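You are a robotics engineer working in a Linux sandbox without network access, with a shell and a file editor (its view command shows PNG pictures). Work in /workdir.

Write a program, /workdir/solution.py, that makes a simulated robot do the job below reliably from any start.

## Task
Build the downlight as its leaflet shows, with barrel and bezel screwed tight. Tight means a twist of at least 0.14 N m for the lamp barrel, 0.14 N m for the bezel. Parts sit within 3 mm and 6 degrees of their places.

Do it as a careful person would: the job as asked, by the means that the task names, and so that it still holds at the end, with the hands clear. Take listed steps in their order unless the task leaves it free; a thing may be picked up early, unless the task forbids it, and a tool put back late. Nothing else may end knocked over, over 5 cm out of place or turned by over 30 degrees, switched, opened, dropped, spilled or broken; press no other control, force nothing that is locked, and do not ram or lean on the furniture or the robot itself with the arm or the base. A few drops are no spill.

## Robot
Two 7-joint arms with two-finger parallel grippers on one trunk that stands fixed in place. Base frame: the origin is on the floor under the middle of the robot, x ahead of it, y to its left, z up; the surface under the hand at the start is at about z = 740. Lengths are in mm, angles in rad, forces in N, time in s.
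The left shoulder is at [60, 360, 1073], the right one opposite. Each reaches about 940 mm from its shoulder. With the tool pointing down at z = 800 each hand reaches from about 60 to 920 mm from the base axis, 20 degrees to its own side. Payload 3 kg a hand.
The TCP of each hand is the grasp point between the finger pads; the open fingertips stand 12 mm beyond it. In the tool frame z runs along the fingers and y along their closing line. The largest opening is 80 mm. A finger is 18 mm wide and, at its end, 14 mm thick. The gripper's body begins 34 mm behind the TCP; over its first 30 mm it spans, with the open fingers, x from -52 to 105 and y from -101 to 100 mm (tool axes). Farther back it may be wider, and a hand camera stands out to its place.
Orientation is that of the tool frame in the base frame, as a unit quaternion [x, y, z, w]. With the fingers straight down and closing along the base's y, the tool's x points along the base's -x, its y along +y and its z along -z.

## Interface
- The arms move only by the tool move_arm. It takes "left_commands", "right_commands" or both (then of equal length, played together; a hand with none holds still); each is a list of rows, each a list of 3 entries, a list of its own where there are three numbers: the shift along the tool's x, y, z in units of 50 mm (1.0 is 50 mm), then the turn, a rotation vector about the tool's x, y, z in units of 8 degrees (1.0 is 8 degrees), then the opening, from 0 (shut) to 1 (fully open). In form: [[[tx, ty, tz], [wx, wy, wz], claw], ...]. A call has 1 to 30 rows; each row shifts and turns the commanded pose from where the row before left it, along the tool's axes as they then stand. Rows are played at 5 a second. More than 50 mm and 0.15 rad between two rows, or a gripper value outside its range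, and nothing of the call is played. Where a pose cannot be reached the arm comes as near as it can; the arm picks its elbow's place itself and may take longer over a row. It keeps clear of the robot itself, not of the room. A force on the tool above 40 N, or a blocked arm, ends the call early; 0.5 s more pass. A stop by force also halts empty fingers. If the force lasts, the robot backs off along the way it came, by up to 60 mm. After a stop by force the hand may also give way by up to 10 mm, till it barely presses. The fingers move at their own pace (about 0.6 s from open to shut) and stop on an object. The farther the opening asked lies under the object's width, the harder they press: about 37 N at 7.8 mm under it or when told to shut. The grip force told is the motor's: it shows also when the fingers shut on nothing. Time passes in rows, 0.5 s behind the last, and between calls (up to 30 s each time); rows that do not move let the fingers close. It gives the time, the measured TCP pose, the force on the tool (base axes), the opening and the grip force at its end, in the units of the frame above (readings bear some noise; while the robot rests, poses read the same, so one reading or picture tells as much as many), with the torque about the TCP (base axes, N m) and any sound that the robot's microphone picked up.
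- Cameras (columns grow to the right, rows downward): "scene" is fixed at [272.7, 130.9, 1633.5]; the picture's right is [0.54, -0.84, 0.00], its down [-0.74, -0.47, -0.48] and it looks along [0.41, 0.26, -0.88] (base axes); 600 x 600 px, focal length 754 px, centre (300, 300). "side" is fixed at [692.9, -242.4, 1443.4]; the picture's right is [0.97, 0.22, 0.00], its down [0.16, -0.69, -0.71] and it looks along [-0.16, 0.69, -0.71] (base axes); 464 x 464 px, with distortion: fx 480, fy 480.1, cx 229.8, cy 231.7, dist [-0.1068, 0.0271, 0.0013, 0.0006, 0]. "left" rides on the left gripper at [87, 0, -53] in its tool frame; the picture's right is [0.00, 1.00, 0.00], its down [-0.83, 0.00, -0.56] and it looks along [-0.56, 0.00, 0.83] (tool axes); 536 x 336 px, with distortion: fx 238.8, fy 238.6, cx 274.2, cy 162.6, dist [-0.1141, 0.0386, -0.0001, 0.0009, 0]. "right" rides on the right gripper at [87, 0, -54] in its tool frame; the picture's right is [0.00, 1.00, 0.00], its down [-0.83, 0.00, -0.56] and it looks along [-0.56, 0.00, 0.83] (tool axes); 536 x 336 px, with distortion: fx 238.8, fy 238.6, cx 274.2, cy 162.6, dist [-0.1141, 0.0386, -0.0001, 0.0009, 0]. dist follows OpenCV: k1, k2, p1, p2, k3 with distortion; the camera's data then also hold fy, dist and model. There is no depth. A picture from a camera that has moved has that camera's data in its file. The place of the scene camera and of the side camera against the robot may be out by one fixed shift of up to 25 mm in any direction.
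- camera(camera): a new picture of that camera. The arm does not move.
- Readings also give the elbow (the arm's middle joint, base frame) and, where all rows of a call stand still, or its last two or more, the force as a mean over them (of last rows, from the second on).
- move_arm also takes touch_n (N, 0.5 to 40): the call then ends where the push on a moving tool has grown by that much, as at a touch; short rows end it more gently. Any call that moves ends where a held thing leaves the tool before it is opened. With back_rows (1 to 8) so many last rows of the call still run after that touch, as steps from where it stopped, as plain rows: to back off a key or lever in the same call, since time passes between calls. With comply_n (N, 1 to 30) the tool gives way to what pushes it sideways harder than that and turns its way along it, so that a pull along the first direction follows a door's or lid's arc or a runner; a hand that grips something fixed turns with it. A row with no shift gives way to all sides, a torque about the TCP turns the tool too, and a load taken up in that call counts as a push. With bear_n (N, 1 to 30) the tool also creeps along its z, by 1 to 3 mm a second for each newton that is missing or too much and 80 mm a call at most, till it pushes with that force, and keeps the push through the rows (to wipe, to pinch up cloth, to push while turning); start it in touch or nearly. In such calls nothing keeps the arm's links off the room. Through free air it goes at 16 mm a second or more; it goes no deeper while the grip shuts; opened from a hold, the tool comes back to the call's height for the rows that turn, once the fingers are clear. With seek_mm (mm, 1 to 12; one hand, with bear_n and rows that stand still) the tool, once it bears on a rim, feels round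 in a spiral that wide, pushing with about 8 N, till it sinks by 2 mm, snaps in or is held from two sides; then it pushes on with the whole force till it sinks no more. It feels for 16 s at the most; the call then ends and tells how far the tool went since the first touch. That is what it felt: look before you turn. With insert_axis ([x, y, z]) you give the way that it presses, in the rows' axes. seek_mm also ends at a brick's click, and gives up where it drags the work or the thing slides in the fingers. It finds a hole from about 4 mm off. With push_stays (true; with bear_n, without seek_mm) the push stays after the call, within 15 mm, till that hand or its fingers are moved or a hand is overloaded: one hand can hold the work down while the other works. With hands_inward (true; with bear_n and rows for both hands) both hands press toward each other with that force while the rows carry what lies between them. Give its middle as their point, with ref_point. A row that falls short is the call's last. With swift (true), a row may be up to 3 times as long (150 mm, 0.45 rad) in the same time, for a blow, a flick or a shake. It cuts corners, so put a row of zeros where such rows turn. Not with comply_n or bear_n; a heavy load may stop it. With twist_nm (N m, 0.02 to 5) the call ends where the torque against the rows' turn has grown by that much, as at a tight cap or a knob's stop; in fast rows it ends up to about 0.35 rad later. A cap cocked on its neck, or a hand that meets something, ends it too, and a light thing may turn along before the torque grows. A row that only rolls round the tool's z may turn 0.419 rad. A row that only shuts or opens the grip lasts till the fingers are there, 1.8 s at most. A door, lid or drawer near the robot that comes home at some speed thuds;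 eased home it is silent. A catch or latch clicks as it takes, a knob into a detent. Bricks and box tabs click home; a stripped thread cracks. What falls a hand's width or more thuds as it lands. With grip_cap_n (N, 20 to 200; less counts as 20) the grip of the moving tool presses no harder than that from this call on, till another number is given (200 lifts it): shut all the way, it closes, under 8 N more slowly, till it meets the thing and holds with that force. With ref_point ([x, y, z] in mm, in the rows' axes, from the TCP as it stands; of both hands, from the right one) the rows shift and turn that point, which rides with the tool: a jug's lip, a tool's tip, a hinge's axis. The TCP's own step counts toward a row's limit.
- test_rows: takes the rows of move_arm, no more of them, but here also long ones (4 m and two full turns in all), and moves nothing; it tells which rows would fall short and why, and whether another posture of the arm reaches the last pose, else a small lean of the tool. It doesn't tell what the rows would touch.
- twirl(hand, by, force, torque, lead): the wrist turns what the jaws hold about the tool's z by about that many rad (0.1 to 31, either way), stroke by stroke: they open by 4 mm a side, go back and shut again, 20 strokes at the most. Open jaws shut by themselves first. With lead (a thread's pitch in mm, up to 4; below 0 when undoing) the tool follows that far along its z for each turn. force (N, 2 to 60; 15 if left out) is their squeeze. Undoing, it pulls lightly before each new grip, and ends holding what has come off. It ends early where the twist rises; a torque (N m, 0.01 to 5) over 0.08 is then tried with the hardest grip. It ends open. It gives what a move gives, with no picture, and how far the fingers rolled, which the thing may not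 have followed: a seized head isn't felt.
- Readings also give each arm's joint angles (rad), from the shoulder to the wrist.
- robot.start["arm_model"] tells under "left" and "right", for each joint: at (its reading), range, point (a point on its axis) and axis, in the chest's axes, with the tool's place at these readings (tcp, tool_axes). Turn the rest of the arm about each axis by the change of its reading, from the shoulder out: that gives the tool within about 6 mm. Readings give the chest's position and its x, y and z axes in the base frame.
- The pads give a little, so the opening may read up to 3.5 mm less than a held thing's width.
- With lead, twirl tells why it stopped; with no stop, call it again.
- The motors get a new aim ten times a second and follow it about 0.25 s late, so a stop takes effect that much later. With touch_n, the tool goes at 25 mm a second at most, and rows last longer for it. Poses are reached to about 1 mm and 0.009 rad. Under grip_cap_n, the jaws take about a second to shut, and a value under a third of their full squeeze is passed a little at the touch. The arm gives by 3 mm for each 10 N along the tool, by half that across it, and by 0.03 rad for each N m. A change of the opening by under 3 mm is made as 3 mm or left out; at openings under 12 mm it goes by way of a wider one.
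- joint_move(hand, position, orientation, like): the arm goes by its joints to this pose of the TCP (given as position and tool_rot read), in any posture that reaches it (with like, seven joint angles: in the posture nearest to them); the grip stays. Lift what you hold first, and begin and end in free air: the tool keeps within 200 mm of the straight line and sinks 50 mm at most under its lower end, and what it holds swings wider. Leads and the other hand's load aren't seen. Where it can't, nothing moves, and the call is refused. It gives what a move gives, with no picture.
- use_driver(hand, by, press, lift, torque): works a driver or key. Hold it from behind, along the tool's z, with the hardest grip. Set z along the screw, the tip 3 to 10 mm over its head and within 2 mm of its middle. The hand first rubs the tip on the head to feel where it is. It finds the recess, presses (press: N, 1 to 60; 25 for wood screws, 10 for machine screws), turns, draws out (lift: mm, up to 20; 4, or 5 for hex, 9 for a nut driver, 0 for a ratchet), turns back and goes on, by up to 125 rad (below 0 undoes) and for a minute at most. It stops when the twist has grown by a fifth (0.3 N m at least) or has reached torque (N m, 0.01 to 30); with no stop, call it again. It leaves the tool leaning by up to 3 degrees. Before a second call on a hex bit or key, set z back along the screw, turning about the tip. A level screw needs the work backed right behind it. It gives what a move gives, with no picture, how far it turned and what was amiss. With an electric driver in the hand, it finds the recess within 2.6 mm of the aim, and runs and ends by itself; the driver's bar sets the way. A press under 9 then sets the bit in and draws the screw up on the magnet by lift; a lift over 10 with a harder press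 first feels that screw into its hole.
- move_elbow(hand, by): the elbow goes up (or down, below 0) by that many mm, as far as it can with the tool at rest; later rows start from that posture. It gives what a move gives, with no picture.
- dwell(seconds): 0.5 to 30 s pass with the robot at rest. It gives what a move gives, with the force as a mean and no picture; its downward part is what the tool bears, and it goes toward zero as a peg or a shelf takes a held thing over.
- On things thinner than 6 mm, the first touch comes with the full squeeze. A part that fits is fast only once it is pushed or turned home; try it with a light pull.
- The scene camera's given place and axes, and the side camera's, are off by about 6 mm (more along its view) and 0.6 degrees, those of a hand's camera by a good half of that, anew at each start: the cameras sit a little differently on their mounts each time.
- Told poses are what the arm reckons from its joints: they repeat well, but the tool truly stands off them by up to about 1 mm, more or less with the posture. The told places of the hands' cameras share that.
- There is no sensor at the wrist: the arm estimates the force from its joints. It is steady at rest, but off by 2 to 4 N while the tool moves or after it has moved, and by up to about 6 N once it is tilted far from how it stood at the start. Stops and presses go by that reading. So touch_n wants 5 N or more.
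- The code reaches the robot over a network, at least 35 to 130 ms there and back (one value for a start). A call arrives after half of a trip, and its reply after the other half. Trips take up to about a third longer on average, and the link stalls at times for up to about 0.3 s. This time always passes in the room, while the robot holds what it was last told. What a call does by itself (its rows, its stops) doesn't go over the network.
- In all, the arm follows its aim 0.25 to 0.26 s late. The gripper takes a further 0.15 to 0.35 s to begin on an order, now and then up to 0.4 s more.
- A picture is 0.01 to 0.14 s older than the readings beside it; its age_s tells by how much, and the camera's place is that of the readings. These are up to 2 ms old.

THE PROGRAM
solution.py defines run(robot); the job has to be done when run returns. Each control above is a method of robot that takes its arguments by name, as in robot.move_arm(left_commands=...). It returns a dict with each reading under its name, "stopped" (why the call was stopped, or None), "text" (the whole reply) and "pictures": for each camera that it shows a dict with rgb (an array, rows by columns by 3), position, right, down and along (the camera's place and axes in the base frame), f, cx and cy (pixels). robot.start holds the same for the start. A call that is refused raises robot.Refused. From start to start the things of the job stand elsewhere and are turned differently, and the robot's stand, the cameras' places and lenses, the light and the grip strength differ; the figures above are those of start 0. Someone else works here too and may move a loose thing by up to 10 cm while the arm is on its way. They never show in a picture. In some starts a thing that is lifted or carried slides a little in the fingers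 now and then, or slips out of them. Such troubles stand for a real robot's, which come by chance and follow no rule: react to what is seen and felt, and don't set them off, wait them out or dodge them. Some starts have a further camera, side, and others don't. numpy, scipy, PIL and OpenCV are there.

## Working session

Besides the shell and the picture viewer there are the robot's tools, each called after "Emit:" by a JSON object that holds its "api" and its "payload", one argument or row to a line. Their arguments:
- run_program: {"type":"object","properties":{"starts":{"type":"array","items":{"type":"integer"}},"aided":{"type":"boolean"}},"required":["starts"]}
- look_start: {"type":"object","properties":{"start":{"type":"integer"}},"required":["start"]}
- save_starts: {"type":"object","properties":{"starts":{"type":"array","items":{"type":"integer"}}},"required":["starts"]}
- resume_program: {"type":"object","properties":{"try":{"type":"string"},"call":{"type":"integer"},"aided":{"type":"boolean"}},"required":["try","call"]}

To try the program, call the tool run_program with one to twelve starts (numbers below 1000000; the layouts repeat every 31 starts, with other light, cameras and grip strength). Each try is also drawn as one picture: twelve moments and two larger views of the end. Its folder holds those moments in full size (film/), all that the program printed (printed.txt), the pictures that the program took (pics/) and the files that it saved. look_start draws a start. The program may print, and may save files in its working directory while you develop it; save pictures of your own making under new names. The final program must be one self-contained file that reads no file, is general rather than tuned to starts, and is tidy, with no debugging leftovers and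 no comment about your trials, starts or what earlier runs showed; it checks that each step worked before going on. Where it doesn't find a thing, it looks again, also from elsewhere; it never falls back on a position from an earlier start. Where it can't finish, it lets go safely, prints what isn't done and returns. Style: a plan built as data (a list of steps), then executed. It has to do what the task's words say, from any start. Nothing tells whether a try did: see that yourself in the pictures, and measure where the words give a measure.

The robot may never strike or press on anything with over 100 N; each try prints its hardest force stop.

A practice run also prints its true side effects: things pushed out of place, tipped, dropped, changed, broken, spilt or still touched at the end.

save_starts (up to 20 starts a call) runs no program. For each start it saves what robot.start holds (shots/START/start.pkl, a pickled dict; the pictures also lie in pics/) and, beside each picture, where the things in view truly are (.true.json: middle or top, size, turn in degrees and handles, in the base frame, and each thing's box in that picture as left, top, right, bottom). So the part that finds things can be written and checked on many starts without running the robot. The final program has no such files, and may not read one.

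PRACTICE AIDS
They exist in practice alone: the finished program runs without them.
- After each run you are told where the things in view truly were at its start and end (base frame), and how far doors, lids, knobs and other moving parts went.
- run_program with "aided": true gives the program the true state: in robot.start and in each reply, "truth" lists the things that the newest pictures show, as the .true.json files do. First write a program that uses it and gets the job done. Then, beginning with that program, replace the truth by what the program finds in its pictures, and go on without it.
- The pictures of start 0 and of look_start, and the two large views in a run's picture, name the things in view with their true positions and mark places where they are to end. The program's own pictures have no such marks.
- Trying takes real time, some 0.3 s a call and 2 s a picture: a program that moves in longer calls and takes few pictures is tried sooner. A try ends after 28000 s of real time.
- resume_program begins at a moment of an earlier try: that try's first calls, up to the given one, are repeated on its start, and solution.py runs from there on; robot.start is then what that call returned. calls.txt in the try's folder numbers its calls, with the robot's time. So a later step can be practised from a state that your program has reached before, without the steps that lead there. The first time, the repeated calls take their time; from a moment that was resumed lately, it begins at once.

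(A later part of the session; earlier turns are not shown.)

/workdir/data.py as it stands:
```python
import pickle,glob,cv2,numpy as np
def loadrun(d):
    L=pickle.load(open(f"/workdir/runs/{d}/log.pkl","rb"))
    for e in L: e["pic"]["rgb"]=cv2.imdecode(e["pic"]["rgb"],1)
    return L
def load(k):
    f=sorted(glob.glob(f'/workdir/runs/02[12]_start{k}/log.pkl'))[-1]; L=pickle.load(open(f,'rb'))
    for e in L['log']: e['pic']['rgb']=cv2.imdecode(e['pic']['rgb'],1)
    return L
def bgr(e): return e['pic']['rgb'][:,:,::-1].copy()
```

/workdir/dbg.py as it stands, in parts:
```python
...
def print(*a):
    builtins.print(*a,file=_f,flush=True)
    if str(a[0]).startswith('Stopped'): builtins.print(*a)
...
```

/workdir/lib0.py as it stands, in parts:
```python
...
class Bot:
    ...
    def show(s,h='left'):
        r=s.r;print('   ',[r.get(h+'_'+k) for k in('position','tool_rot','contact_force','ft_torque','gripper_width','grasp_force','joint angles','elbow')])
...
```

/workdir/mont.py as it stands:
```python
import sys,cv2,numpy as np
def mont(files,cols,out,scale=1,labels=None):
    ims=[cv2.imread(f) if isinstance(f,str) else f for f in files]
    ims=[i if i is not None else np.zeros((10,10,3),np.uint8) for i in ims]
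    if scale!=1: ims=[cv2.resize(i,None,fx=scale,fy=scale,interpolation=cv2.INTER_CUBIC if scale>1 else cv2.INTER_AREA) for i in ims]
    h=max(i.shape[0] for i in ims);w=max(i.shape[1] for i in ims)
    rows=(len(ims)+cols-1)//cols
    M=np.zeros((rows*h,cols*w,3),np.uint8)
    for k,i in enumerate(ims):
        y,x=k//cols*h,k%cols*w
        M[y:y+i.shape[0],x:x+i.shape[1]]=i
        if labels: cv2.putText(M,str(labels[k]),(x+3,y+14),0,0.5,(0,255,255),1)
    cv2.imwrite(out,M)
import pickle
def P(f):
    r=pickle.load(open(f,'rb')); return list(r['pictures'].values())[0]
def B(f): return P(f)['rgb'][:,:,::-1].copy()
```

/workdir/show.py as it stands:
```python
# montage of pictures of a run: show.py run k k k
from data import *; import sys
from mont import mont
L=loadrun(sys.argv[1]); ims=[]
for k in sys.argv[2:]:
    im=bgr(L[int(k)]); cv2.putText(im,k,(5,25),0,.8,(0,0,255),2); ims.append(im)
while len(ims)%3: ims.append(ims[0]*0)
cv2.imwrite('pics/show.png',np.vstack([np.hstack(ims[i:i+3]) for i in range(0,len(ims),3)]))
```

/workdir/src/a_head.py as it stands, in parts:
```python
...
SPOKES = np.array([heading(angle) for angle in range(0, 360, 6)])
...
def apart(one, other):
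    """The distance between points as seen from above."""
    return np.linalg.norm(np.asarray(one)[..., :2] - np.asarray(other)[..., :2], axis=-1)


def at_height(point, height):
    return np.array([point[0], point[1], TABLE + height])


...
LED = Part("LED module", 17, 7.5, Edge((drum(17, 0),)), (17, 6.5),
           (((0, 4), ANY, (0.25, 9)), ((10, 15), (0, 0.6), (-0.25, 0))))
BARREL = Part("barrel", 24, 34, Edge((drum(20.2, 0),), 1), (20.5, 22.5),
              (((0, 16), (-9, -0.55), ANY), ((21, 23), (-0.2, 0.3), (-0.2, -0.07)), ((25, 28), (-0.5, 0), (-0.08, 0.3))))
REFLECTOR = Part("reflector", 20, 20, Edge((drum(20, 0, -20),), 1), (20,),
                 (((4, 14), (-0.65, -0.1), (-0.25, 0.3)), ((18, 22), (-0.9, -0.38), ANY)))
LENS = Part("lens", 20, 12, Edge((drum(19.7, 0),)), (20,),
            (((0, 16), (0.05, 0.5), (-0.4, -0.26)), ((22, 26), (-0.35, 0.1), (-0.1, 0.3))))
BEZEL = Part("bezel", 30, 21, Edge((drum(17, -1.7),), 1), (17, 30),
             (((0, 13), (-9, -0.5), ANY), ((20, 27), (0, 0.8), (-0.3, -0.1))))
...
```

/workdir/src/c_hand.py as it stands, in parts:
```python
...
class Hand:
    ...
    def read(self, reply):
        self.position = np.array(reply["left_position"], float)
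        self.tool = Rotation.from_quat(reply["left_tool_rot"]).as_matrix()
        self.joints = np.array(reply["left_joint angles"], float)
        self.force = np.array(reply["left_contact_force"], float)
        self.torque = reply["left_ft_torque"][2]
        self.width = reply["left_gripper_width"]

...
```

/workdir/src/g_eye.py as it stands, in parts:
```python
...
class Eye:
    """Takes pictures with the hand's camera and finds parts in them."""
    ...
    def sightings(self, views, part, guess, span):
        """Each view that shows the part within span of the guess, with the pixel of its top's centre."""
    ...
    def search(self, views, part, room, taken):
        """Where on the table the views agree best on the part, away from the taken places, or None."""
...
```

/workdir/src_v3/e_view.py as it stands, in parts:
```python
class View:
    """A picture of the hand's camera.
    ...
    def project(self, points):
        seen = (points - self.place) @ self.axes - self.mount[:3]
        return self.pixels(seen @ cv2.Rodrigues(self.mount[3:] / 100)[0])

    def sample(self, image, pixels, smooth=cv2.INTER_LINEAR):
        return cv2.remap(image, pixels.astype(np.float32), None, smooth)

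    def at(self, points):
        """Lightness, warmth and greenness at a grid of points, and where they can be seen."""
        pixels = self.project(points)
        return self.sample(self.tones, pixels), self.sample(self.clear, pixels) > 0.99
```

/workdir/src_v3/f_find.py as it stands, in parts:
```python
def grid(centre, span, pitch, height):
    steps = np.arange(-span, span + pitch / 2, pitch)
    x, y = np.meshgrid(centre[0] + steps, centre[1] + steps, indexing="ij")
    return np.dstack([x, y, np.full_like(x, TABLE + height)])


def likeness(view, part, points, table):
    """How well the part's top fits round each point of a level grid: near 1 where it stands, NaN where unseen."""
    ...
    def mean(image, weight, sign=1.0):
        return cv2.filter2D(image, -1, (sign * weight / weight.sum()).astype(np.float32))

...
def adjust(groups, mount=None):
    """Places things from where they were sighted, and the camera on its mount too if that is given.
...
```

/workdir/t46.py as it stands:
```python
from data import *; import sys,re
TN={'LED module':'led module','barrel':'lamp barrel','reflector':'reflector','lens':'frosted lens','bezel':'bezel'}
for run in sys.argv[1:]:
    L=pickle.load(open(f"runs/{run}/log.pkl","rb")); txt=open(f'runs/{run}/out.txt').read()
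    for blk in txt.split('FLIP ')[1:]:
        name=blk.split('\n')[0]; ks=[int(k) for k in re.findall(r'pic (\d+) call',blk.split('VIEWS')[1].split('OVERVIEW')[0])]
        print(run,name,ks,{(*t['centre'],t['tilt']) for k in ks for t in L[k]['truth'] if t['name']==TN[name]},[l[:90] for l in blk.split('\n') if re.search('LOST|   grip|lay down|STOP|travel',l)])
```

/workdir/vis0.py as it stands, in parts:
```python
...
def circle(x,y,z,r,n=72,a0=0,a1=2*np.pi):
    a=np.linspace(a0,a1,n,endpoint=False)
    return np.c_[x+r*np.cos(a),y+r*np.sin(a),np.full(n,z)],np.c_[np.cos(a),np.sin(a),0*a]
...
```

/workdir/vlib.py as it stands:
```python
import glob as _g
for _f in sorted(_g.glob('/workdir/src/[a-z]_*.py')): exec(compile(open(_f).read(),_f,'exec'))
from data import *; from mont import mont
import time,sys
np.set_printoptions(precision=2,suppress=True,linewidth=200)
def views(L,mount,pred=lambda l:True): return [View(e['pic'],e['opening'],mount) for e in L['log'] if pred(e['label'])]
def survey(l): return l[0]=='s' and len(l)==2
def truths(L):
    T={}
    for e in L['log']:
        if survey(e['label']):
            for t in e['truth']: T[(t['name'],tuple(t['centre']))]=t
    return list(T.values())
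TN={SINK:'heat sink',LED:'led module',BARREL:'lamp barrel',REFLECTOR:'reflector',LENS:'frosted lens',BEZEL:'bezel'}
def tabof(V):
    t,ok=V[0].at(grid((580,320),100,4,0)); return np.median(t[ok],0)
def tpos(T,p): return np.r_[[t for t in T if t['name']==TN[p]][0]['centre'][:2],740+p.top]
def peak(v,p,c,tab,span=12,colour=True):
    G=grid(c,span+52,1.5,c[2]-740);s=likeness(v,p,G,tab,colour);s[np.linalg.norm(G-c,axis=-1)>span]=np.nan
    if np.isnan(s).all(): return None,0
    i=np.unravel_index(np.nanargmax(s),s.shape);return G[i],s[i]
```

Emit:
{"api": "run_program", "payload": {
  "starts": [26,27,28],
  "aided": true
}}

```text
start 26: the program ran to its end; ended at 344 s after 299 calls; force stops 0; side effects: none; picture: runs/034_start26/film.png
truly, at the start (base frame, mm): heat sink middle [519.0, 395.0, 763.0], turned -19.0 degrees; led module middle [416.0, 364.0, 744.0], turned -86.0 degrees; spring clip middle [657.0, 281.0, 754.0], turned -99.0 degrees; spring clip middle [668.0, 356.0, 754.0], turned 81.0 degrees; reflector middle [411.0, 43.0, 750.0], turned 80.0 degrees; frosted lens middle [665.0, 92.0, 746.0], turned -126.0 degrees; lamp barrel middle [535.0, 98.0, 757.0], turned -117.0 degrees; bezel middle [514.0, 263.0, 750.0], turned 51.0 degrees; yellow plug middle [544.0, -22.0, 746.0], turned 90.0 degrees; green plug middle [492.0, -22.0, 746.0], turned 90.0 degrees; red plug middle [440.0, -22.0, 746.0], turned 90.0 degrees; blue plug middle [388.0, -22.0, 746.0], turned 90.0 degrees
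truly, at the end (base frame, mm): heat sink middle [538.0, 459.0, 763.0], turned -18.0 degrees; led module middle [416.0, 364.0, 744.0], turned -86.0 degrees; spring clip middle [657.0, 281.0, 754.0], turned -99.0 degrees; spring clip middle [668.0, 356.0, 754.0], turned 81.0 degrees; reflector middle [529.0, 304.0, 760.0], turned -135.0 degrees; frosted lens middle [665.0, 92.0, 746.0], turned -126.0 degrees; lamp barrel middle [555.0, 185.0, 764.0], turned 165.0 degrees; bezel middle [451.0, 217.0, 750.0], turned 2.0 degrees; yellow plug middle [544.0, -22.0, 746.0], turned 90.0 degrees; green plug middle [492.0, -22.0, 746.0], turned 90.0 degrees; red plug middle [440.0, -22.0, 746.0], turned 90.0 degrees; blue plug middle [388.0, -22.0, 746.0], turned 90.0 degrees; clip holder middle [662.0, 318.0, 748.0], turned -99.0 degrees; downlight leaflet middle [844.0, 296.0, 873.0], turned -97.0 degrees; brown mailer left inner wall middle [493.0, -577.0, 741.0], turned to 0.0 degrees (shut 90.0, open 0.0); socket lid middle [672.0, -555.0, 794.0], turned to -0.0 degrees (shut 0.0, open 115.0)
truly, parts that move: brown mailer left inner wall turns from 90 (shut) to 0 (open) degrees: 0 at the start, 0 to 0 on the way, 0 at the end; socket lid turns from 0 (shut) to 115 (open) degrees: -0 at the start, -0 to -0 on the way, -0 at the end
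Stopped: experiment over. Not done: flip.

start 27: the program ran to its end; ended at 309 s after 266 calls; force stops 0; side effects: none; picture: runs/034_start27/film.png
truly, at the start (base frame, mm): heat sink middle [552.0, 110.0, 763.0], turned -23.0 degrees; led module middle [708.0, 275.0, 744.0], turned -147.0 degrees; spring clip middle [644.0, 402.0, 754.0], turned -111.0 degrees; spring clip middle [672.0, 474.0, 754.0], turned 69.0 degrees; reflector middle [711.0, 125.0, 750.0], turned 31.0 degrees; frosted lens middle [518.0, 459.0, 746.0], turned -24.0 degrees; lamp barrel middle [631.0, 292.0, 757.0], turned 12.0 degrees; bezel middle [505.0, 205.0, 750.0], turned -57.0 degrees; yellow plug middle [594.0, -22.0, 746.0], turned 90.0 degrees; green plug middle [542.0, -22.0, 746.0], turned 90.0 degrees; red plug middle [490.0, -22.0, 746.0], turned 90.0 degrees; blue plug middle [438.0, -22.0, 746.0], turned 90.0 degrees; clip holder middle [658.0, 438.0, 748.0], turned -111.0 degrees; wiring chart middle [957.0, -215.0, 933.0], turned -90.0 degrees
truly, at the end (base frame, mm): heat sink middle [552.0, 110.0, 763.0], turned -23.0 degrees; led module middle [708.0, 275.0, 744.0], turned -147.0 degrees; spring clip middle [644.0, 402.0, 754.0], turned -111.0 degrees; spring clip middle [672.0, 474.0, 754.0], turned 69.0 degrees; reflector middle [672.0, 146.0, 760.0], turned 135.0 degrees; frosted lens middle [518.0, 459.0, 746.0], turned -24.0 degrees; lamp barrel middle [596.0, 229.0, 764.0], turned -60.0 degrees; bezel middle [499.0, 314.0, 750.0], turned 102.0 degrees; yellow plug middle [594.0, -22.0, 746.0], turned 90.0 degrees; green plug middle [542.0, -22.0, 746.0], turned 90.0 degrees; red plug middle [490.0, -22.0, 746.0],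 turned 90.0 degrees; blue plug middle [438.0, -22.0, 746.0], turned 90.0 degrees; downlight leaflet middle [904.0, 252.0, 873.0], turned -84.0 degrees; clip holder middle [658.0, 438.0, 748.0], turned -111.0 degrees; brown mailer left inner wall middle [543.0, -577.0, 741.0], turned to 0.0 degrees (shut 90.0, open 0.0)
truly, parts that move: brown mailer left inner wall turns from 90 (shut) to 0 (open) degrees: 0 at the start, 0 to 0 on the way, 0 at the end
Stopped: experiment over. Not done: flip.

start 28: the program ran to its end; ended at 261 s after 217 calls; force stops 0; side effects: none; picture: runs/034_start28/film.png
truly, at the start (base frame, mm): heat sink middle [613.0, 220.0, 763.0], turned 21.0 degrees; led module middle [810.0, 357.0, 744.0], turned -138.0 degrees; spring clip middle [685.0, 297.0, 754.0], turned -84.0 degrees; spring clip middle [677.0, 373.0, 754.0], turned 96.0 degrees; reflector middle [535.0, 98.0, 750.0], turned 124.0 degrees; frosted lens middle [532.0, 321.0, 746.0], turned -52.0 degrees; lamp barrel middle [601.0, 422.0, 757.0], turned 37.0 degrees; bezel middle [720.0, 181.0, 750.0], turned 135.0 degrees; blue plug middle [538.0, -22.0, 746.0], turned 90.0 degrees; red plug middle [590.0, -22.0, 746.0], turned 90.0 degrees; green plug middle [642.0, -22.0, 746.0], turned 90.0 degrees; yellow plug middle [694.0, -22.0, 746.0], turned 90.0 degrees
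truly, at the end (base frame, mm): heat sink middle [613.0, 220.0, 763.0], turned 21.0 degrees; led module middle [810.0, 357.0, 744.0], turned -138.0 degrees; spring clip middle [685.0, 297.0, 754.0], turned -84.0 degrees; spring clip middle [677.0, 373.0, 754.0], turned 96.0 degrees; reflector middle [559.0, 118.0, 760.0], turned -76.0 degrees; frosted lens middle [532.0, 321.0, 746.0], turned -52.0 degrees; lamp barrel middle [748.0, 209.0, 764.0], turned -1.0 degrees; bezel middle [658.0, 108.0, 750.0], turned 140.0 degrees; yellow plug middle [694.0, -22.0, 746.0], turned 90.0 degrees; green plug middle [642.0, -22.0, 746.0], turned 90.0 degrees; red plug middle [590.0, -22.0, 746.0], turned 90.0 degrees; blue plug middle [538.0, -22.0, 746.0], turned 90.0 degrees; clip holder middle [681.0, 335.0, 748.0], turned -84.0 degrees; downlight leaflet middle [1008.0, 302.0, 873.0], turned -101.0 degrees
Stopped: experiment over. Not done: flip.
```

```bash
cd /workdir && python3 t46.py 034_start26 034_start27 034_start28 | cut -c1-420; grep -n "sink" runs/034_start26/out.txt | grep "pic" | awk '{print $3,$5,$7,$8}' | uniq -f2 | head; python3 show.py 034_start27 16 19 20 25 27 29 34 36 38 40 42 45
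```

```text
034_start26 bezel [26, 27, 28, 29, 30] {(451.0, 217.0, 750.0, 180)} ['   grip [ 0.28 -0.06 -0.1 ] 58.9', '   grip [-0.11  0.5  -0.2 ] 58.9', '   travel gap 14.9 None [ 462.61  229.    806.   -135.    -89.     -0.5 ]']
034_start26 barrel [35, 36, 37, 38, 39] {(555.0, 185.0, 764.0, 90)} ['   grip [-0.25 -1.23 -0.3 ] 47.5', 'lay down [562.61 179.   740.  ] [-105.     0.    -0.5]', '   grip [ 0.29 -0.1   0.  ] 47.5']
034_start26 reflector [44, 45, 46, 47, 48] {(529.0, 304.0, 760.0, 90)} ['   grip [0.03 0.24 0.42] 37.8', 'lay down [537.61 304.   740.  ] [-45.   10.   -0.5]', '   grip [0.39 0.   0.5 ] 38.1']
034_start27 bezel [16, 17, 18, 19, 20] {(499.0, 314.0, 750.0, 180)} ['   grip [ 0.2 -0.1  0. ] 58.9', '   grip [-0.11  0.3  -0.7 ] 58.9', '   travel gap 14.9 None [ 501.91  329.    806.   -120.    -89.     -0.5 ]']
034_start27 barrel [25, 26, 27, 28, 29] {(596.0, 229.0, 764.0, 90)} ['   grip [ 0.58 -0.02  0.5 ] 47.6', 'lay down [601.91 229.   740.  ] [30.   0.  -0.9]', '   grip [ 0.39 -0.1  -0.1 ] 47.4']
034_start27 reflector [34, 35, 36, 37, 38] {(672.0, 146.0, 760.0, 90)} ['   grip [-0.05  0.36  0.4 ] 37.5', 'lay down [676.91 154.   740.  ] [45.   0.  -0.5]', '   grip [ 0.69 -0.4  -0.3 ] 37.7']
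034_start28 bezel [14, 15, 16, 17, 18] {(658.0, 108.0, 750.0, 0)} ['LOST the bezel is not where it was']
034_start28 barrel [23, 24, 25, 26, 27] {(748.0, 209.0, 764.0, 90)} ['   grip [-0.31  0.1   0.6 ] 47.1', 'lay down [748.38 204.   740.  ] [-90.    0.   -0.5]', '   grip [-0.48  0.4   0.  ] 47.1']
034_start28 reflector [32, 33, 34, 35, 36] {(559.0, 118.0, 760.0, 90)} ['   grip [-0.23 -0.32 -0.6 ] 38.4', 'lay down [548.38 129.   740.  ] [-165.     0.    -0.1]', '   grip [ 0.02 -0.4   0.4 ] 38.8']
0 4 519, 395,
7 24 535, 449,
8 27 538, 459,
```

View /workdir/pics/show.png

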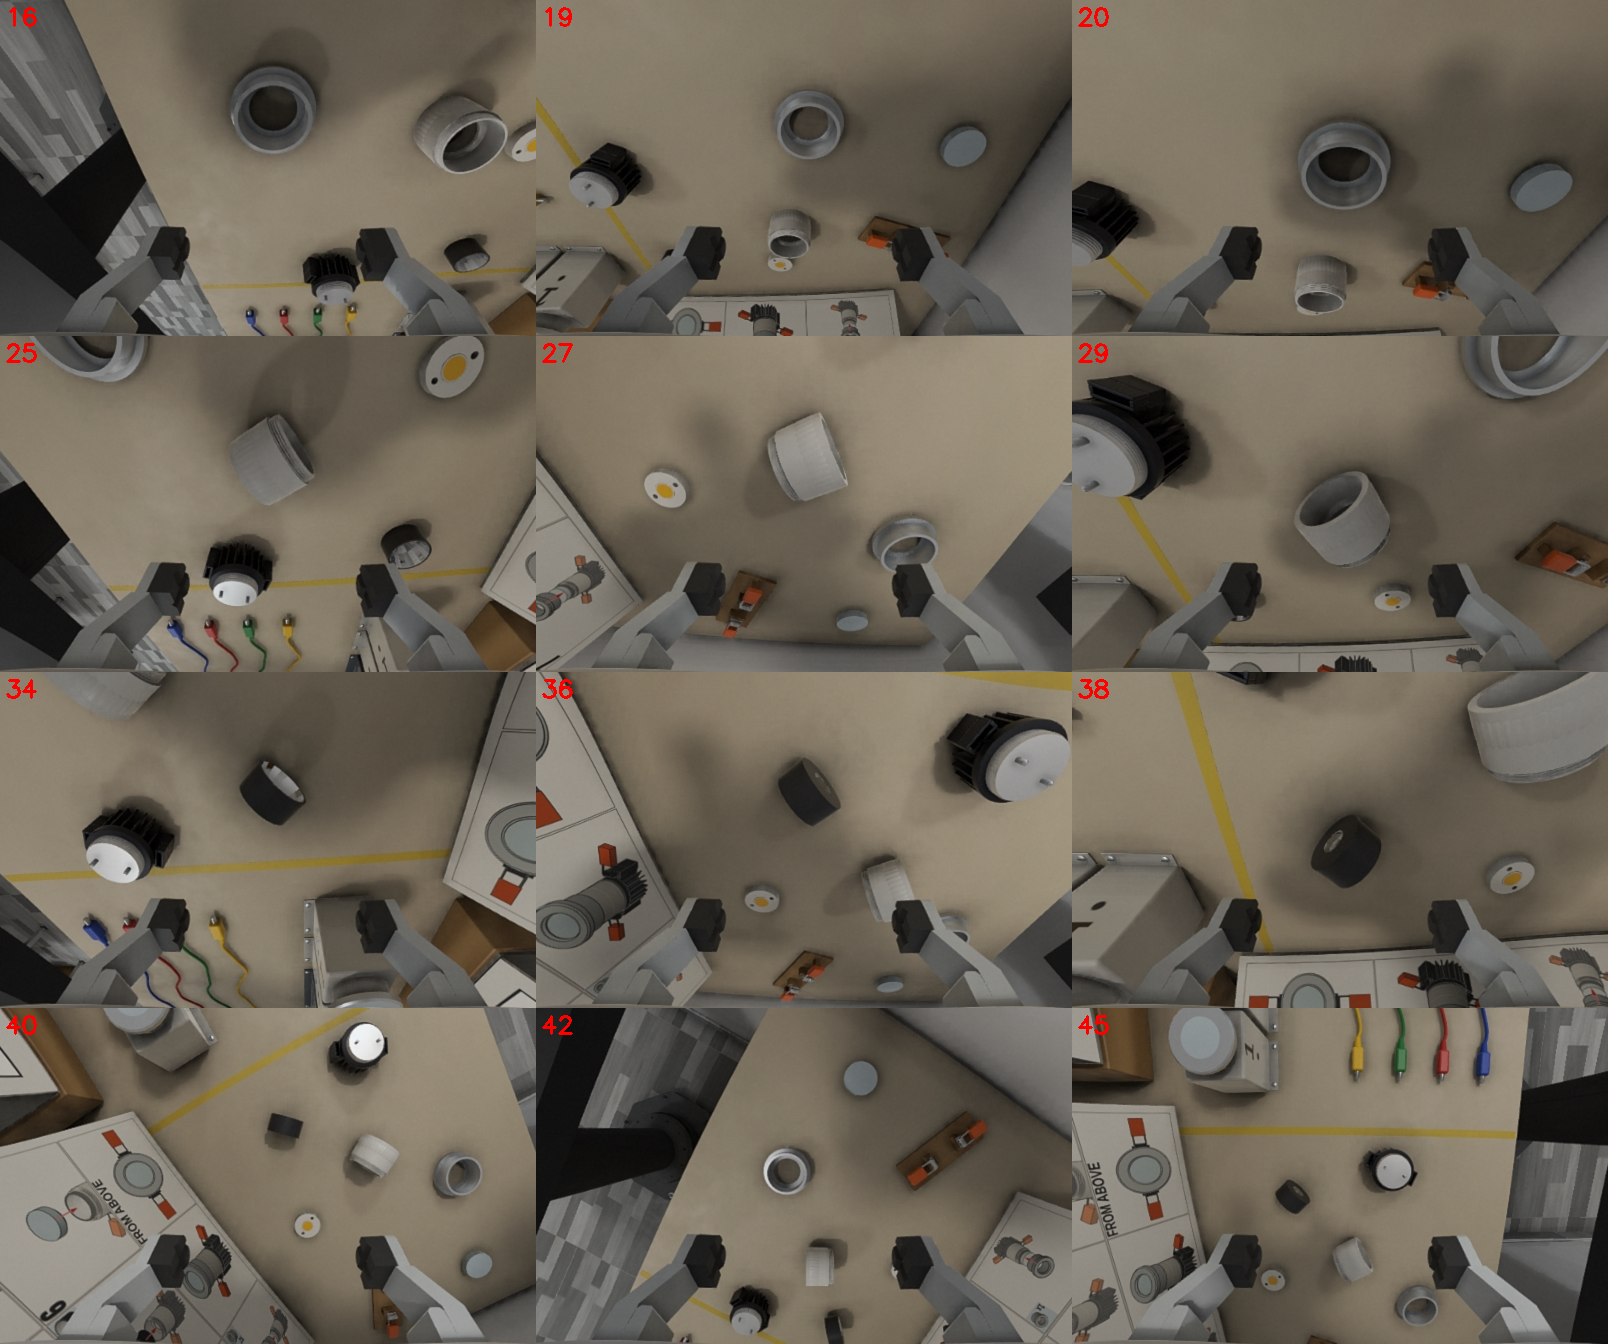

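```bash
cd /workdir && cat > flipdata.py <<'E'
from vlib import *
import re
PT={'LED module':LED,'barrel':BARREL,'reflector':REFLECTOR,'lens':LENS,'bezel':BEZEL}
def getrun(run):
    L=loadrun(run); txt=open(f'/workdir/runs/{run}/out.txt').read()
    m=re.findall(r'mount .*?\[(.*?)\] \[(.*?)\]',txt)[-1]; mount=np.array(m[0].split(),float); shift=np.array(m[1].split(),float)
    def V(k):
        v=View(L[k]['pic'],L[k]['opening'],mount); v.place=v.place-shift; return v
    t,ok=V(0).at(grid((580,320),100,4,0)); table=np.median(t[ok],0)
    out=[]
    for blk in txt.split('FLIP ')[1:]:
        part=PT[blk.split('\n')[0]]; ks=[int(k) for k in re.findall(r'pic (\d+) call',blk.split('VIEWS')[1].split('OVERVIEW')[0])]
        ts=[t for k in ks for t in L[k]['truth'] if t['name']==TN[part]]
        if ts: out.append((part,ts[0],[V(k) for k in ks]))
    ks=[int(k) for k in re.findall(r'pic (\d+) call',txt.split('OVERVIEW')[1])][:-1]
    T={(t['name'],tuple(t['centre'])):t for k in ks for t in L[k]['truth']}
    r=list(map(float,re.search(r'room (\S+) (\S+) (\S+)',txt).groups()))
    return dict(close=out,over=[V(k) for k in ks],truth=list(T.values()),table=table,room=r,first=[V(k) for k in range(6)],L=L,V=V)
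RUNS=['032_start20','033_start20','033_start24','033_start25','034_start26','034_start27','034_start28']
E
cat > t49.py <<'E'
from flipdata import *
ims=[]
for run in RUNS:
    D=getrun(run)
    for part,t,vs in D['close']:
        if t['tilt']==180 and run in('032_start20','033_start24','034_start27','034_start26'):
            row=[]
            for v in (vs[0],vs[3],vs[4]):
                G=grid(t['centre'],40,0.4,part.top); im=v.sample(v.rgb,v.project(G)).clip(0,255).astype(np.uint8)[:,:,::-1].copy()
                for r in (10,20,30): cv2.circle(im,(100+int(r/.4),100),1,(0,0,255),-1)
                row.append(im)
            ims.append(np.vstack(row))
cv2.imwrite('pics/show.png',np.hstack(ims))
E
python3 t49.py
```

```text
(no output)
```

View /workdir/pics/show.png

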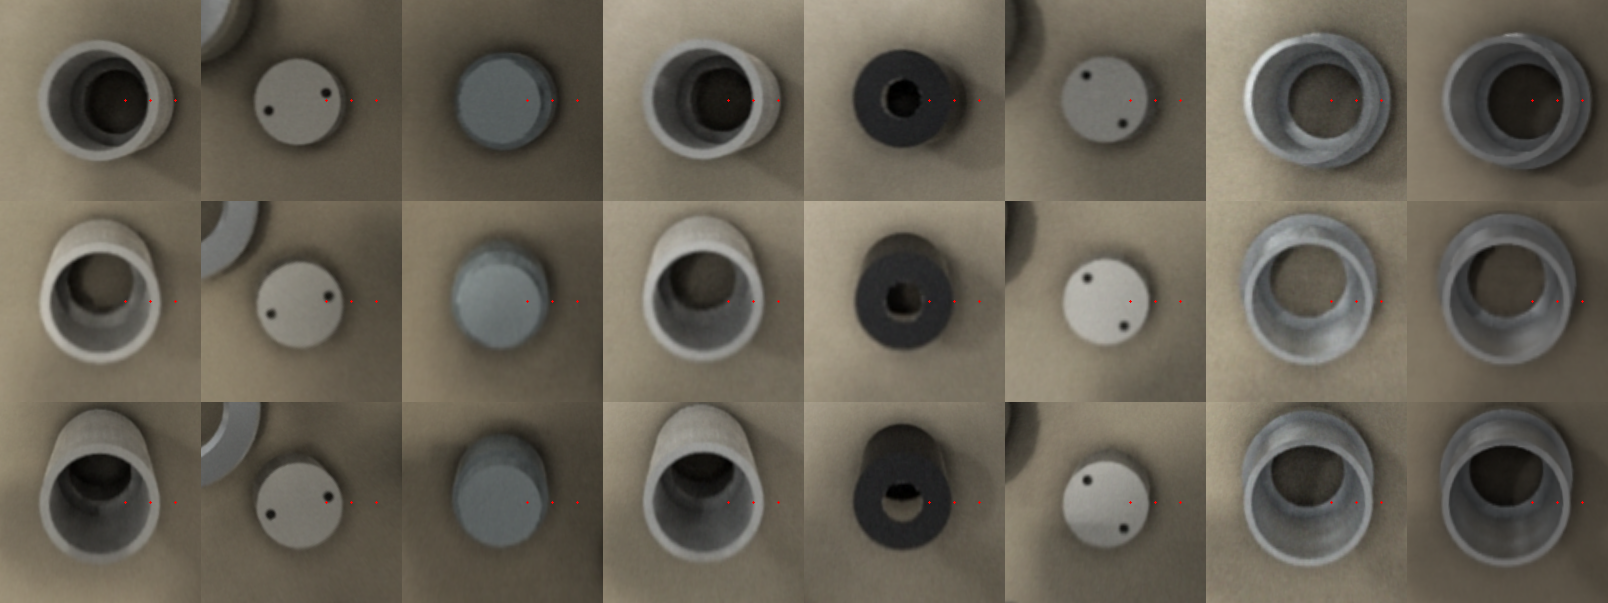

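```bash
cd /workdir && cat > t50.py <<'E'
from flipdata import *
FOOT={LED:(17,),BARREL:(20.5,24),REFLECTOR:(8,20),LENS:(17,),BEZEL:(22.5,25.3)}
def best(vs,part,c,table):
    G=grid(c,60,1.0,part.top); out=[]
    for v in vs:
        s=likeness(v,part,G,table); s[apart(G,c)>12]=np.nan; out.append(np.nanmax(s) if np.isfinite(s).any() else np.nan)
    return np.array(out)
def line(run,part,tilt,c,vs,table):
    a,b,d=best(vs,part,c,table),best(vs,replace(part,rings=()),c,table),best(vs,replace(part,rims=FOOT[part],rings=()),c,table)
    print(run[4:],f'{part.name:11s}',f'{tilt:3d}','full',a,'top',b,'foot',d)
rows=[]
for run in RUNS:
    D=getrun(run)
    for part,t,vs in D['close']: rows.append((run,part,t['tilt'],np.array(t['centre']),vs[:3],D['table']))
    txt=open(f'runs/{run}/out.txt').read()
    for blk in txt.split('FLIP ')[1:]:
        part=PT[blk.split('\n')[0]]; ks=[int(k) for k in re.findall(r'pic (\d+) call',blk)][:2]
        ts=[t for t in D['L'][ks[0]]['truth'] if t['name']==TN[part]]
        if ts and ts[0]['tilt']==0 and run>'033': rows.append((run,part,0,np.array(ts[0]['centre']),[D['V'](k) for k in ks],D['table']))
for r in sorted(rows,key=lambda r:(r[1].name,r[2])): line(*r)
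E
python3 t50.py
```

```text
start20 LED module    0 full [0.93 0.91] top [0.93 0.91] foot [0.91 0.9 ]
start24 LED module    0 full [0.92 0.91] top [0.92 0.91] foot [0.91 0.89]
start25 LED module    0 full [0.91 0.9 ] top [0.91 0.9 ] foot [0.89 0.88]
start20 LED module  180 full [-1.37 -1.37 -1.36] top [0.65 0.66 0.64] foot [0.9  0.91 0.89]
start20 LED module  180 full [-1.41 -1.4  -1.4 ] top [0.65 0.66 0.65] foot [0.9 0.9 0.9]
start24 LED module  180 full [-1.29 -1.28 -1.29] top [0.65 0.66 0.65] foot [0.89 0.9  0.9 ]
start25 LED module  180 full [-1.3  -1.36 -1.34] top [0.63 0.63 0.63] foot [0.86 0.88 0.87]
start20 barrel        0 full [0.85 0.78] top [0.85 0.78] foot [0.78 0.72]
start24 barrel        0 full [0.84 0.81] top [0.84 0.81] foot [0.77 0.78]
start25 barrel        0 full [0.83 0.78] top [0.83 0.78] foot [0.71 0.73]
start26 barrel        0 full [0.83 0.79] top [0.83 0.79] foot [0.73 0.66]
start27 barrel        0 full [0.8  0.81] top [0.8  0.81] foot [0.76 0.74]
start28 barrel        0 full [0.83 0.8 ] top [0.83 0.8 ] foot [0.75 0.73]
start26 barrel       90 full [-0.62 -0.9  -0.79] top [0.45 0.38 0.41] foot [0.39 0.35 0.39]
start27 barrel       90 full [-0.69 -0.83 -1.  ] top [0.34 0.38 0.43] foot [0.31 0.36 0.43]
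start28 barrel       90 full [-0.57 -0.93 -0.52] top [0.48 0.46 0.39] foot [0.43 0.44 0.38]
start20 barrel      180 full [0.84 0.85 0.83] top [0.84 0.85 0.83] foot [0.88 0.85 0.89]
start20 barrel      180 full [0.85 0.85 0.85] top [0.85 0.85 0.85] foot [0.89 0.86 0.87]
start24 barrel      180 full [0.86 0.84 0.85] top [0.86 0.84 0.85] foot [0.87 0.87 0.86]
start25 barrel      180 full [0.8  0.83 0.81] top [0.8  0.84 0.81] foot [0.82 0.88 0.88]
start20 bezel         0 full [0.91 0.91 0.93] top [0.91 0.91 0.93] foot [0.61 0.58 0.63]
start20 bezel         0 full [ 0.92 -0.25  0.92] top [0.92 0.25 0.92] foot [0.65 0.53 0.62]
start20 bezel         0 full [0.91 0.89] top [0.91 0.89] foot [0.6  0.58]
start24 bezel         0 full [0.89 0.85 0.91] top [0.89 0.85 0.91] foot [0.64 0.59 0.63]
start24 bezel         0 full [0.9 0.9] top [0.9 0.9] foot [0.6  0.59]
start25 bezel         0 full [0.89 0.88 0.9 ] top [0.89 0.88 0.9 ] foot [0.58 0.56 0.58]
start25 bezel         0 full [0.85 0.84] top [0.85 0.84] foot [0.62 0.62]
start26 bezel         0 full [0.89 0.86] top [0.89 0.86] foot [0.58 0.56]
start27 bezel         0 full [0.9  0.89] top [0.9  0.89] foot [0.57 0.61]
start28 bezel         0 full [0.91 0.91 0.89] top [0.91 0.91 0.89] foot [0.65 0.62 0.61]
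start28 bezel         0 full [ 0.93 -1.58] top [0.93 0.04] foot [0.62 0.06]
start26 bezel       180 full [0.35 0.51 0.45] top [0.75 0.77 0.76] foot [0.77 0.78 0.81]
start27 bezel       180 full [0.38 0.61 0.56] top [0.81 0.79 0.78] foot [0.86 0.79 0.82]
start20 lens        180 full [0.93 0.9  0.9 ] top [0.93 0.9  0.9 ] foot [0.88 0.81 0.78]
start20 reflector     0 full [0.83 0.83 0.71] top [0.83 0.83 0.84] foot [0.63 0.64 0.59]
start20 reflector     0 full [0.82 0.83 0.69] top [0.82 0.83 0.85] foot [0.66 0.68 0.6 ]
start20 reflector     0 full [0.7  0.36] top [0.84 0.79] foot [0.58 0.56]
start24 reflector     0 full [0.82 0.49] top [0.82 0.77] foot [0.6  0.59]
start25 reflector     0 full [0.79 0.77] top [0.79 0.77] foot [0.56 0.54]
start26 reflector     0 full [0.81 0.81] top [0.81 0.81] foot [0.59 0.56]
start27 reflector     0 full [0.84 0.82] top [0.84 0.82] foot [0.61 0.6 ]
start28 reflector     0 full [0.82 0.77] top [0.82 0.77] foot [0.57 0.56]
start26 reflector    90 full [0.04 0.31 0.46] top [0.54 0.61 0.57] foot [0.4  0.44 0.41]
start27 reflector    90 full [0.59 0.14 0.15] top [0.62 0.58 0.57] foot [0.45 0.45 0.45]
start28 reflector    90 full [0.26 0.59 0.32] top [0.43 0.69 0.47] foot [0.36 0.48 0.38]
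start24 reflector   180 full [-0.39  0.   -0.11] top [0.86 0.9  0.91] foot [0.83 0.84 0.82]
start25 reflector   180 full [-0.42 -0.43 -0.08] top [0.87 0.88 0.91] foot [0.82 0.82 0.81]
```

```bash
cd /workdir && cat > t51.py <<'E'
from flipdata import *
import builtins
rows=[]
for run in RUNS:
    D=getrun(run)
    for part,t,vs in D['close']: rows.append((run,part,t['tilt'],np.array(t['centre']),vs[:3],D['table']))
    txt=open(f'runs/{run}/out.txt').read()
    for blk in txt.split('FLIP ')[1:]:
        part=PT[blk.split('\n')[0]]; ks=[int(k) for k in re.findall(r'pic (\d+) call',blk)][:2]
        ts=[t for t in D['L'][ks[0]]['truth'] if t['name']==TN[part]]
        if ts and ts[0]['tilt']==0 and part is BARREL: rows.append((run,part,0,np.array(ts[0]['centre']),[D['V'](k) for k in ks],D['table']))
import vlib; vlib.print=lambda *a:None
for run,part,tilt,c,vs,table in sorted(rows,key=lambda r:(r[1].name,r[2])):
    eye=Eye(None); eye.table=table; g=at_height(c,part.top)
    S=eye.sightings(vs,part,g,22); top=adjust([(g,S)])[0] if S else None
    s=''
    if S:
        s=f'{top-g} miss {np.array([np.linalg.norm(v.project(top)-p) for v,p in S])}'
        R=np.arange(13,28,.25); P=top+np.multiply.outer(R,SPOKES)
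        pr=np.mean([np.median(np.linalg.norm(np.gradient(v.at(P)[0],axis=0),axis=-1),axis=1) for v in vs],0)
        if part in(BARREL,LENS): s+=' '+''.join(str(min(9,int(x*200))) for x in pr)
    print(run[4:],f'{part.name:11s}',f'{tilt:3d}',len(S),'of',len(vs),s)
E
python3 t51.py
```

```text
start20 LED module  180 0 of 3 
start20 LED module  180 0 of 3 
start24 LED module  180 0 of 3 
start25 LED module  180 0 of 3 
start20 barrel        0 2 of 2 [-0.55 -0.52  0.93] miss [0.13 0.11] 221111112222222222223357999999953456666432111111111111111100
start20 barrel        0 2 of 2 [-0.1  -0.44  0.11] miss [0.15 0.11] 111111111222222222222347999999973345676542211111111111111100
start24 barrel        0 2 of 2 [0.33 0.48 0.01] miss [0.06 0.04] 221221222222222222223468999999973345666543221111111111111111
start25 barrel        0 2 of 2 [0.48 0.03 0.27] miss [0.17 0.12] 332222323333333333323335899999998333444322211111111111111111
start26 barrel        0 2 of 2 [-0.15  1.04  1.18] miss [0.15 0.13] 222333233223322222223579999999963456543322222111111111111111
start27 barrel        0 2 of 2 [-0.62 -0.46  0.88] miss [0.16 0.13] 111111122222222222222246999999954568876422111111111111111111
start28 barrel        0 2 of 2 [ 0.27 -1.01 -0.43] miss [0.34 0.22] 222211122222222222222357999999998444555432211111111101000000
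start26 barrel       90 0 of 3 
start27 barrel       90 0 of 3 
start28 barrel       90 0 of 3 
start20 barrel      180 3 of 3 [ 0.16 -0.35  1.17] miss [0.16 0.17 0.06] 222222233333333333333347999999984200001246899985311111111111
start20 barrel      180 3 of 3 [ 0.1  -0.69  0.84] miss [0.27 0.16 0.25] 333333333333333333323346999999984200001235899985311111111111
start24 barrel      180 3 of 3 [-0.5  -0.05  1.02] miss [0.34 0.58 0.13] 222222223222323333233459999999984210001234678875321111111111
start25 barrel      180 3 of 3 [ 0.26 -0.11  0.97] miss [0.16 0.13 0.06] 433333323233333333333333699999995210001124799996421111111111
start20 bezel         0 3 of 3 [ 0.03 -0.62  0.12] miss [0.17 0.23 0.21]
start20 bezel         0 2 of 3 [ 0.57 -0.78 -0.16] miss [0.34 0.48]
start24 bezel         0 3 of 3 [ 0.04 -0.21  0.31] miss [0.13 0.13 0.35]
start25 bezel         0 3 of 3 [ 0.49  0.39 -0.12] miss [0.09 0.1  0.18]
start28 bezel         0 3 of 3 [ 0.21  0.02 -0.  ] miss [0.13 0.17 0.23]
start26 bezel       180 1 of 3 [-6.45  1.65  0.  ] miss [0.]
start27 bezel       180 0 of 3 
start20 lens        180 3 of 3 [ 0.82 -0.43 -3.07] miss [2.27 0.86 0.11] 000000000000111233333234578999875433333333333222222221111111
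start20 reflector     0 3 of 3 [0.43 0.02 0.87] miss [0.14 0.05 0.15]
start20 reflector     0 3 of 3 [0.68 0.11 0.73] miss [0.17 0.14 0.07]
start26 reflector    90 0 of 3 
start27 reflector    90 0 of 3 
start28 reflector    90 1 of 3 [ 2.32 -0.19  0.  ] miss [0.]
start24 reflector   180 0 of 3 
start25 reflector   180 0 of 3 
```

```bash
cd /workdir && ls && wc -l src/*.py && cat build.sh && cat dbg.py
```

```text
__pycache__
build.sh
cal.pkl
cal028.pkl
cal2.npy
calls.py
chg.py
clips.sh
data.py
dbg.py
dbg_collect.py
e1.py
e2.py
e3.py
e4.py
ed.py
exp_drop.py
exp_flip.py
exp_side.py
flipdata.py
lay.py
lg.sh
lib0.py
mont.py
obs.pkl
pics
replay.py
runs
shots
show.py
sights.py
slips.py
sm.sh
sm2.sh
solution.py
src
src_v1
src_v2
src_v3
start0
t1.py
t10.py
t11.py
t12.py
t13.py
t14.py
t15.py
t16.py
t17.py
t18.py
t19.py
t2.py
t20.py
t21.py
t22.py
t23.py
t24.py
t25.py
t26.py
t27.py
t28.py
t29.py
t3.py
t30.py
t31.py
t32.py
t33.py
t34.py
t35.py
t36.py
t37.py
t38.py
t39.py
t4.py
t40.py
t41.py
t42.py
t43.py
t44.py
t45.py
t46.py
t47.py
t48.py
t49.py
t5.py
t50.py
t51.py
t6.py
t7.py
t8.py
t9.py
vis0.py
vlib.py
  143 src/a_head.py
   83 src/b_arm.py
   87 src/c_hand.py
  145 src/d_room.py
   49 src/e_view.py
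  186 src/f_find.py
   95 src/g_eye.py
  212 src/h_scout.py
  486 src/i_job.py
 1486 total
#!/bin/bash
cd /workdir; cat src/[a-z]_*.py "$@" > solution.py; python3 -m py_compile solution.py; wc -l solution.py


import pickle, time, builtins, traceback
_f=open("out.txt","w"); _log=[]; _calls=[]; _n=[0]
np.set_printoptions(suppress=True,precision=2,linewidth=220,legacy='1.25')
def print(*a):
    builtins.print(*a,file=_f,flush=True)
    if str(a[0]).startswith('Stopped'): builtins.print(*a)
class _Spy:
    def __init__(s,r): s._r=r; s.start=r.start; s.Refused=r.Refused; s.last={}
    def __getattr__(s,name):
        def call(**k):
            r=getattr(s._r,name)(**k); _n[0]+=1
            if r.get('stopped'): print('      STOP',name,r['stopped'],r['text'][:160].replace('\n',' '))
            if 'left_position' in r: s.last=r
            _calls.append((name,k,{a:b for a,b in r.items() if a not in('pictures','truth','text')}))
            if name=='camera':
                p=dict(r['pictures'][k['camera']]); p['rgb']=cv2.imencode('.png',p['rgb'])[1]
                _log.append(dict(call=_n[0],pic=p,truth=r.get('truth'),pos=s.last.get('left_position'),rot=s.last.get('left_tool_rot'),opening=s.last.get('left_gripper_width')))
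                print('     pic',len(_log)-1,'call',_n[0],*[(t['name'].split()[-1],*map(int,t['centre']),int(t['yaw']),t['tilt']) for t in r.get('truth') or [] if t['name']=='heat sink' or (t['name']=='spring clip' and t['tilt']>1) or (t['centre'][2]>(757 if 'clip' in t['name'] else 764.5) and t['name'].split()[-1] in('clip','module','barrel','reflector','lens','bezel'))])
            return r
        return call
_run=run
def run(robot):
    try: _run(_Spy(robot))
    except Exception: print('Stopped CRASH',traceback.format_exc())
    pickle.dump(_log,open('log.pkl','wb')); pickle.dump(({a:b for a,b in robot.start.items() if a!='pictures'},_calls),open('calls.pkl','wb'))
```

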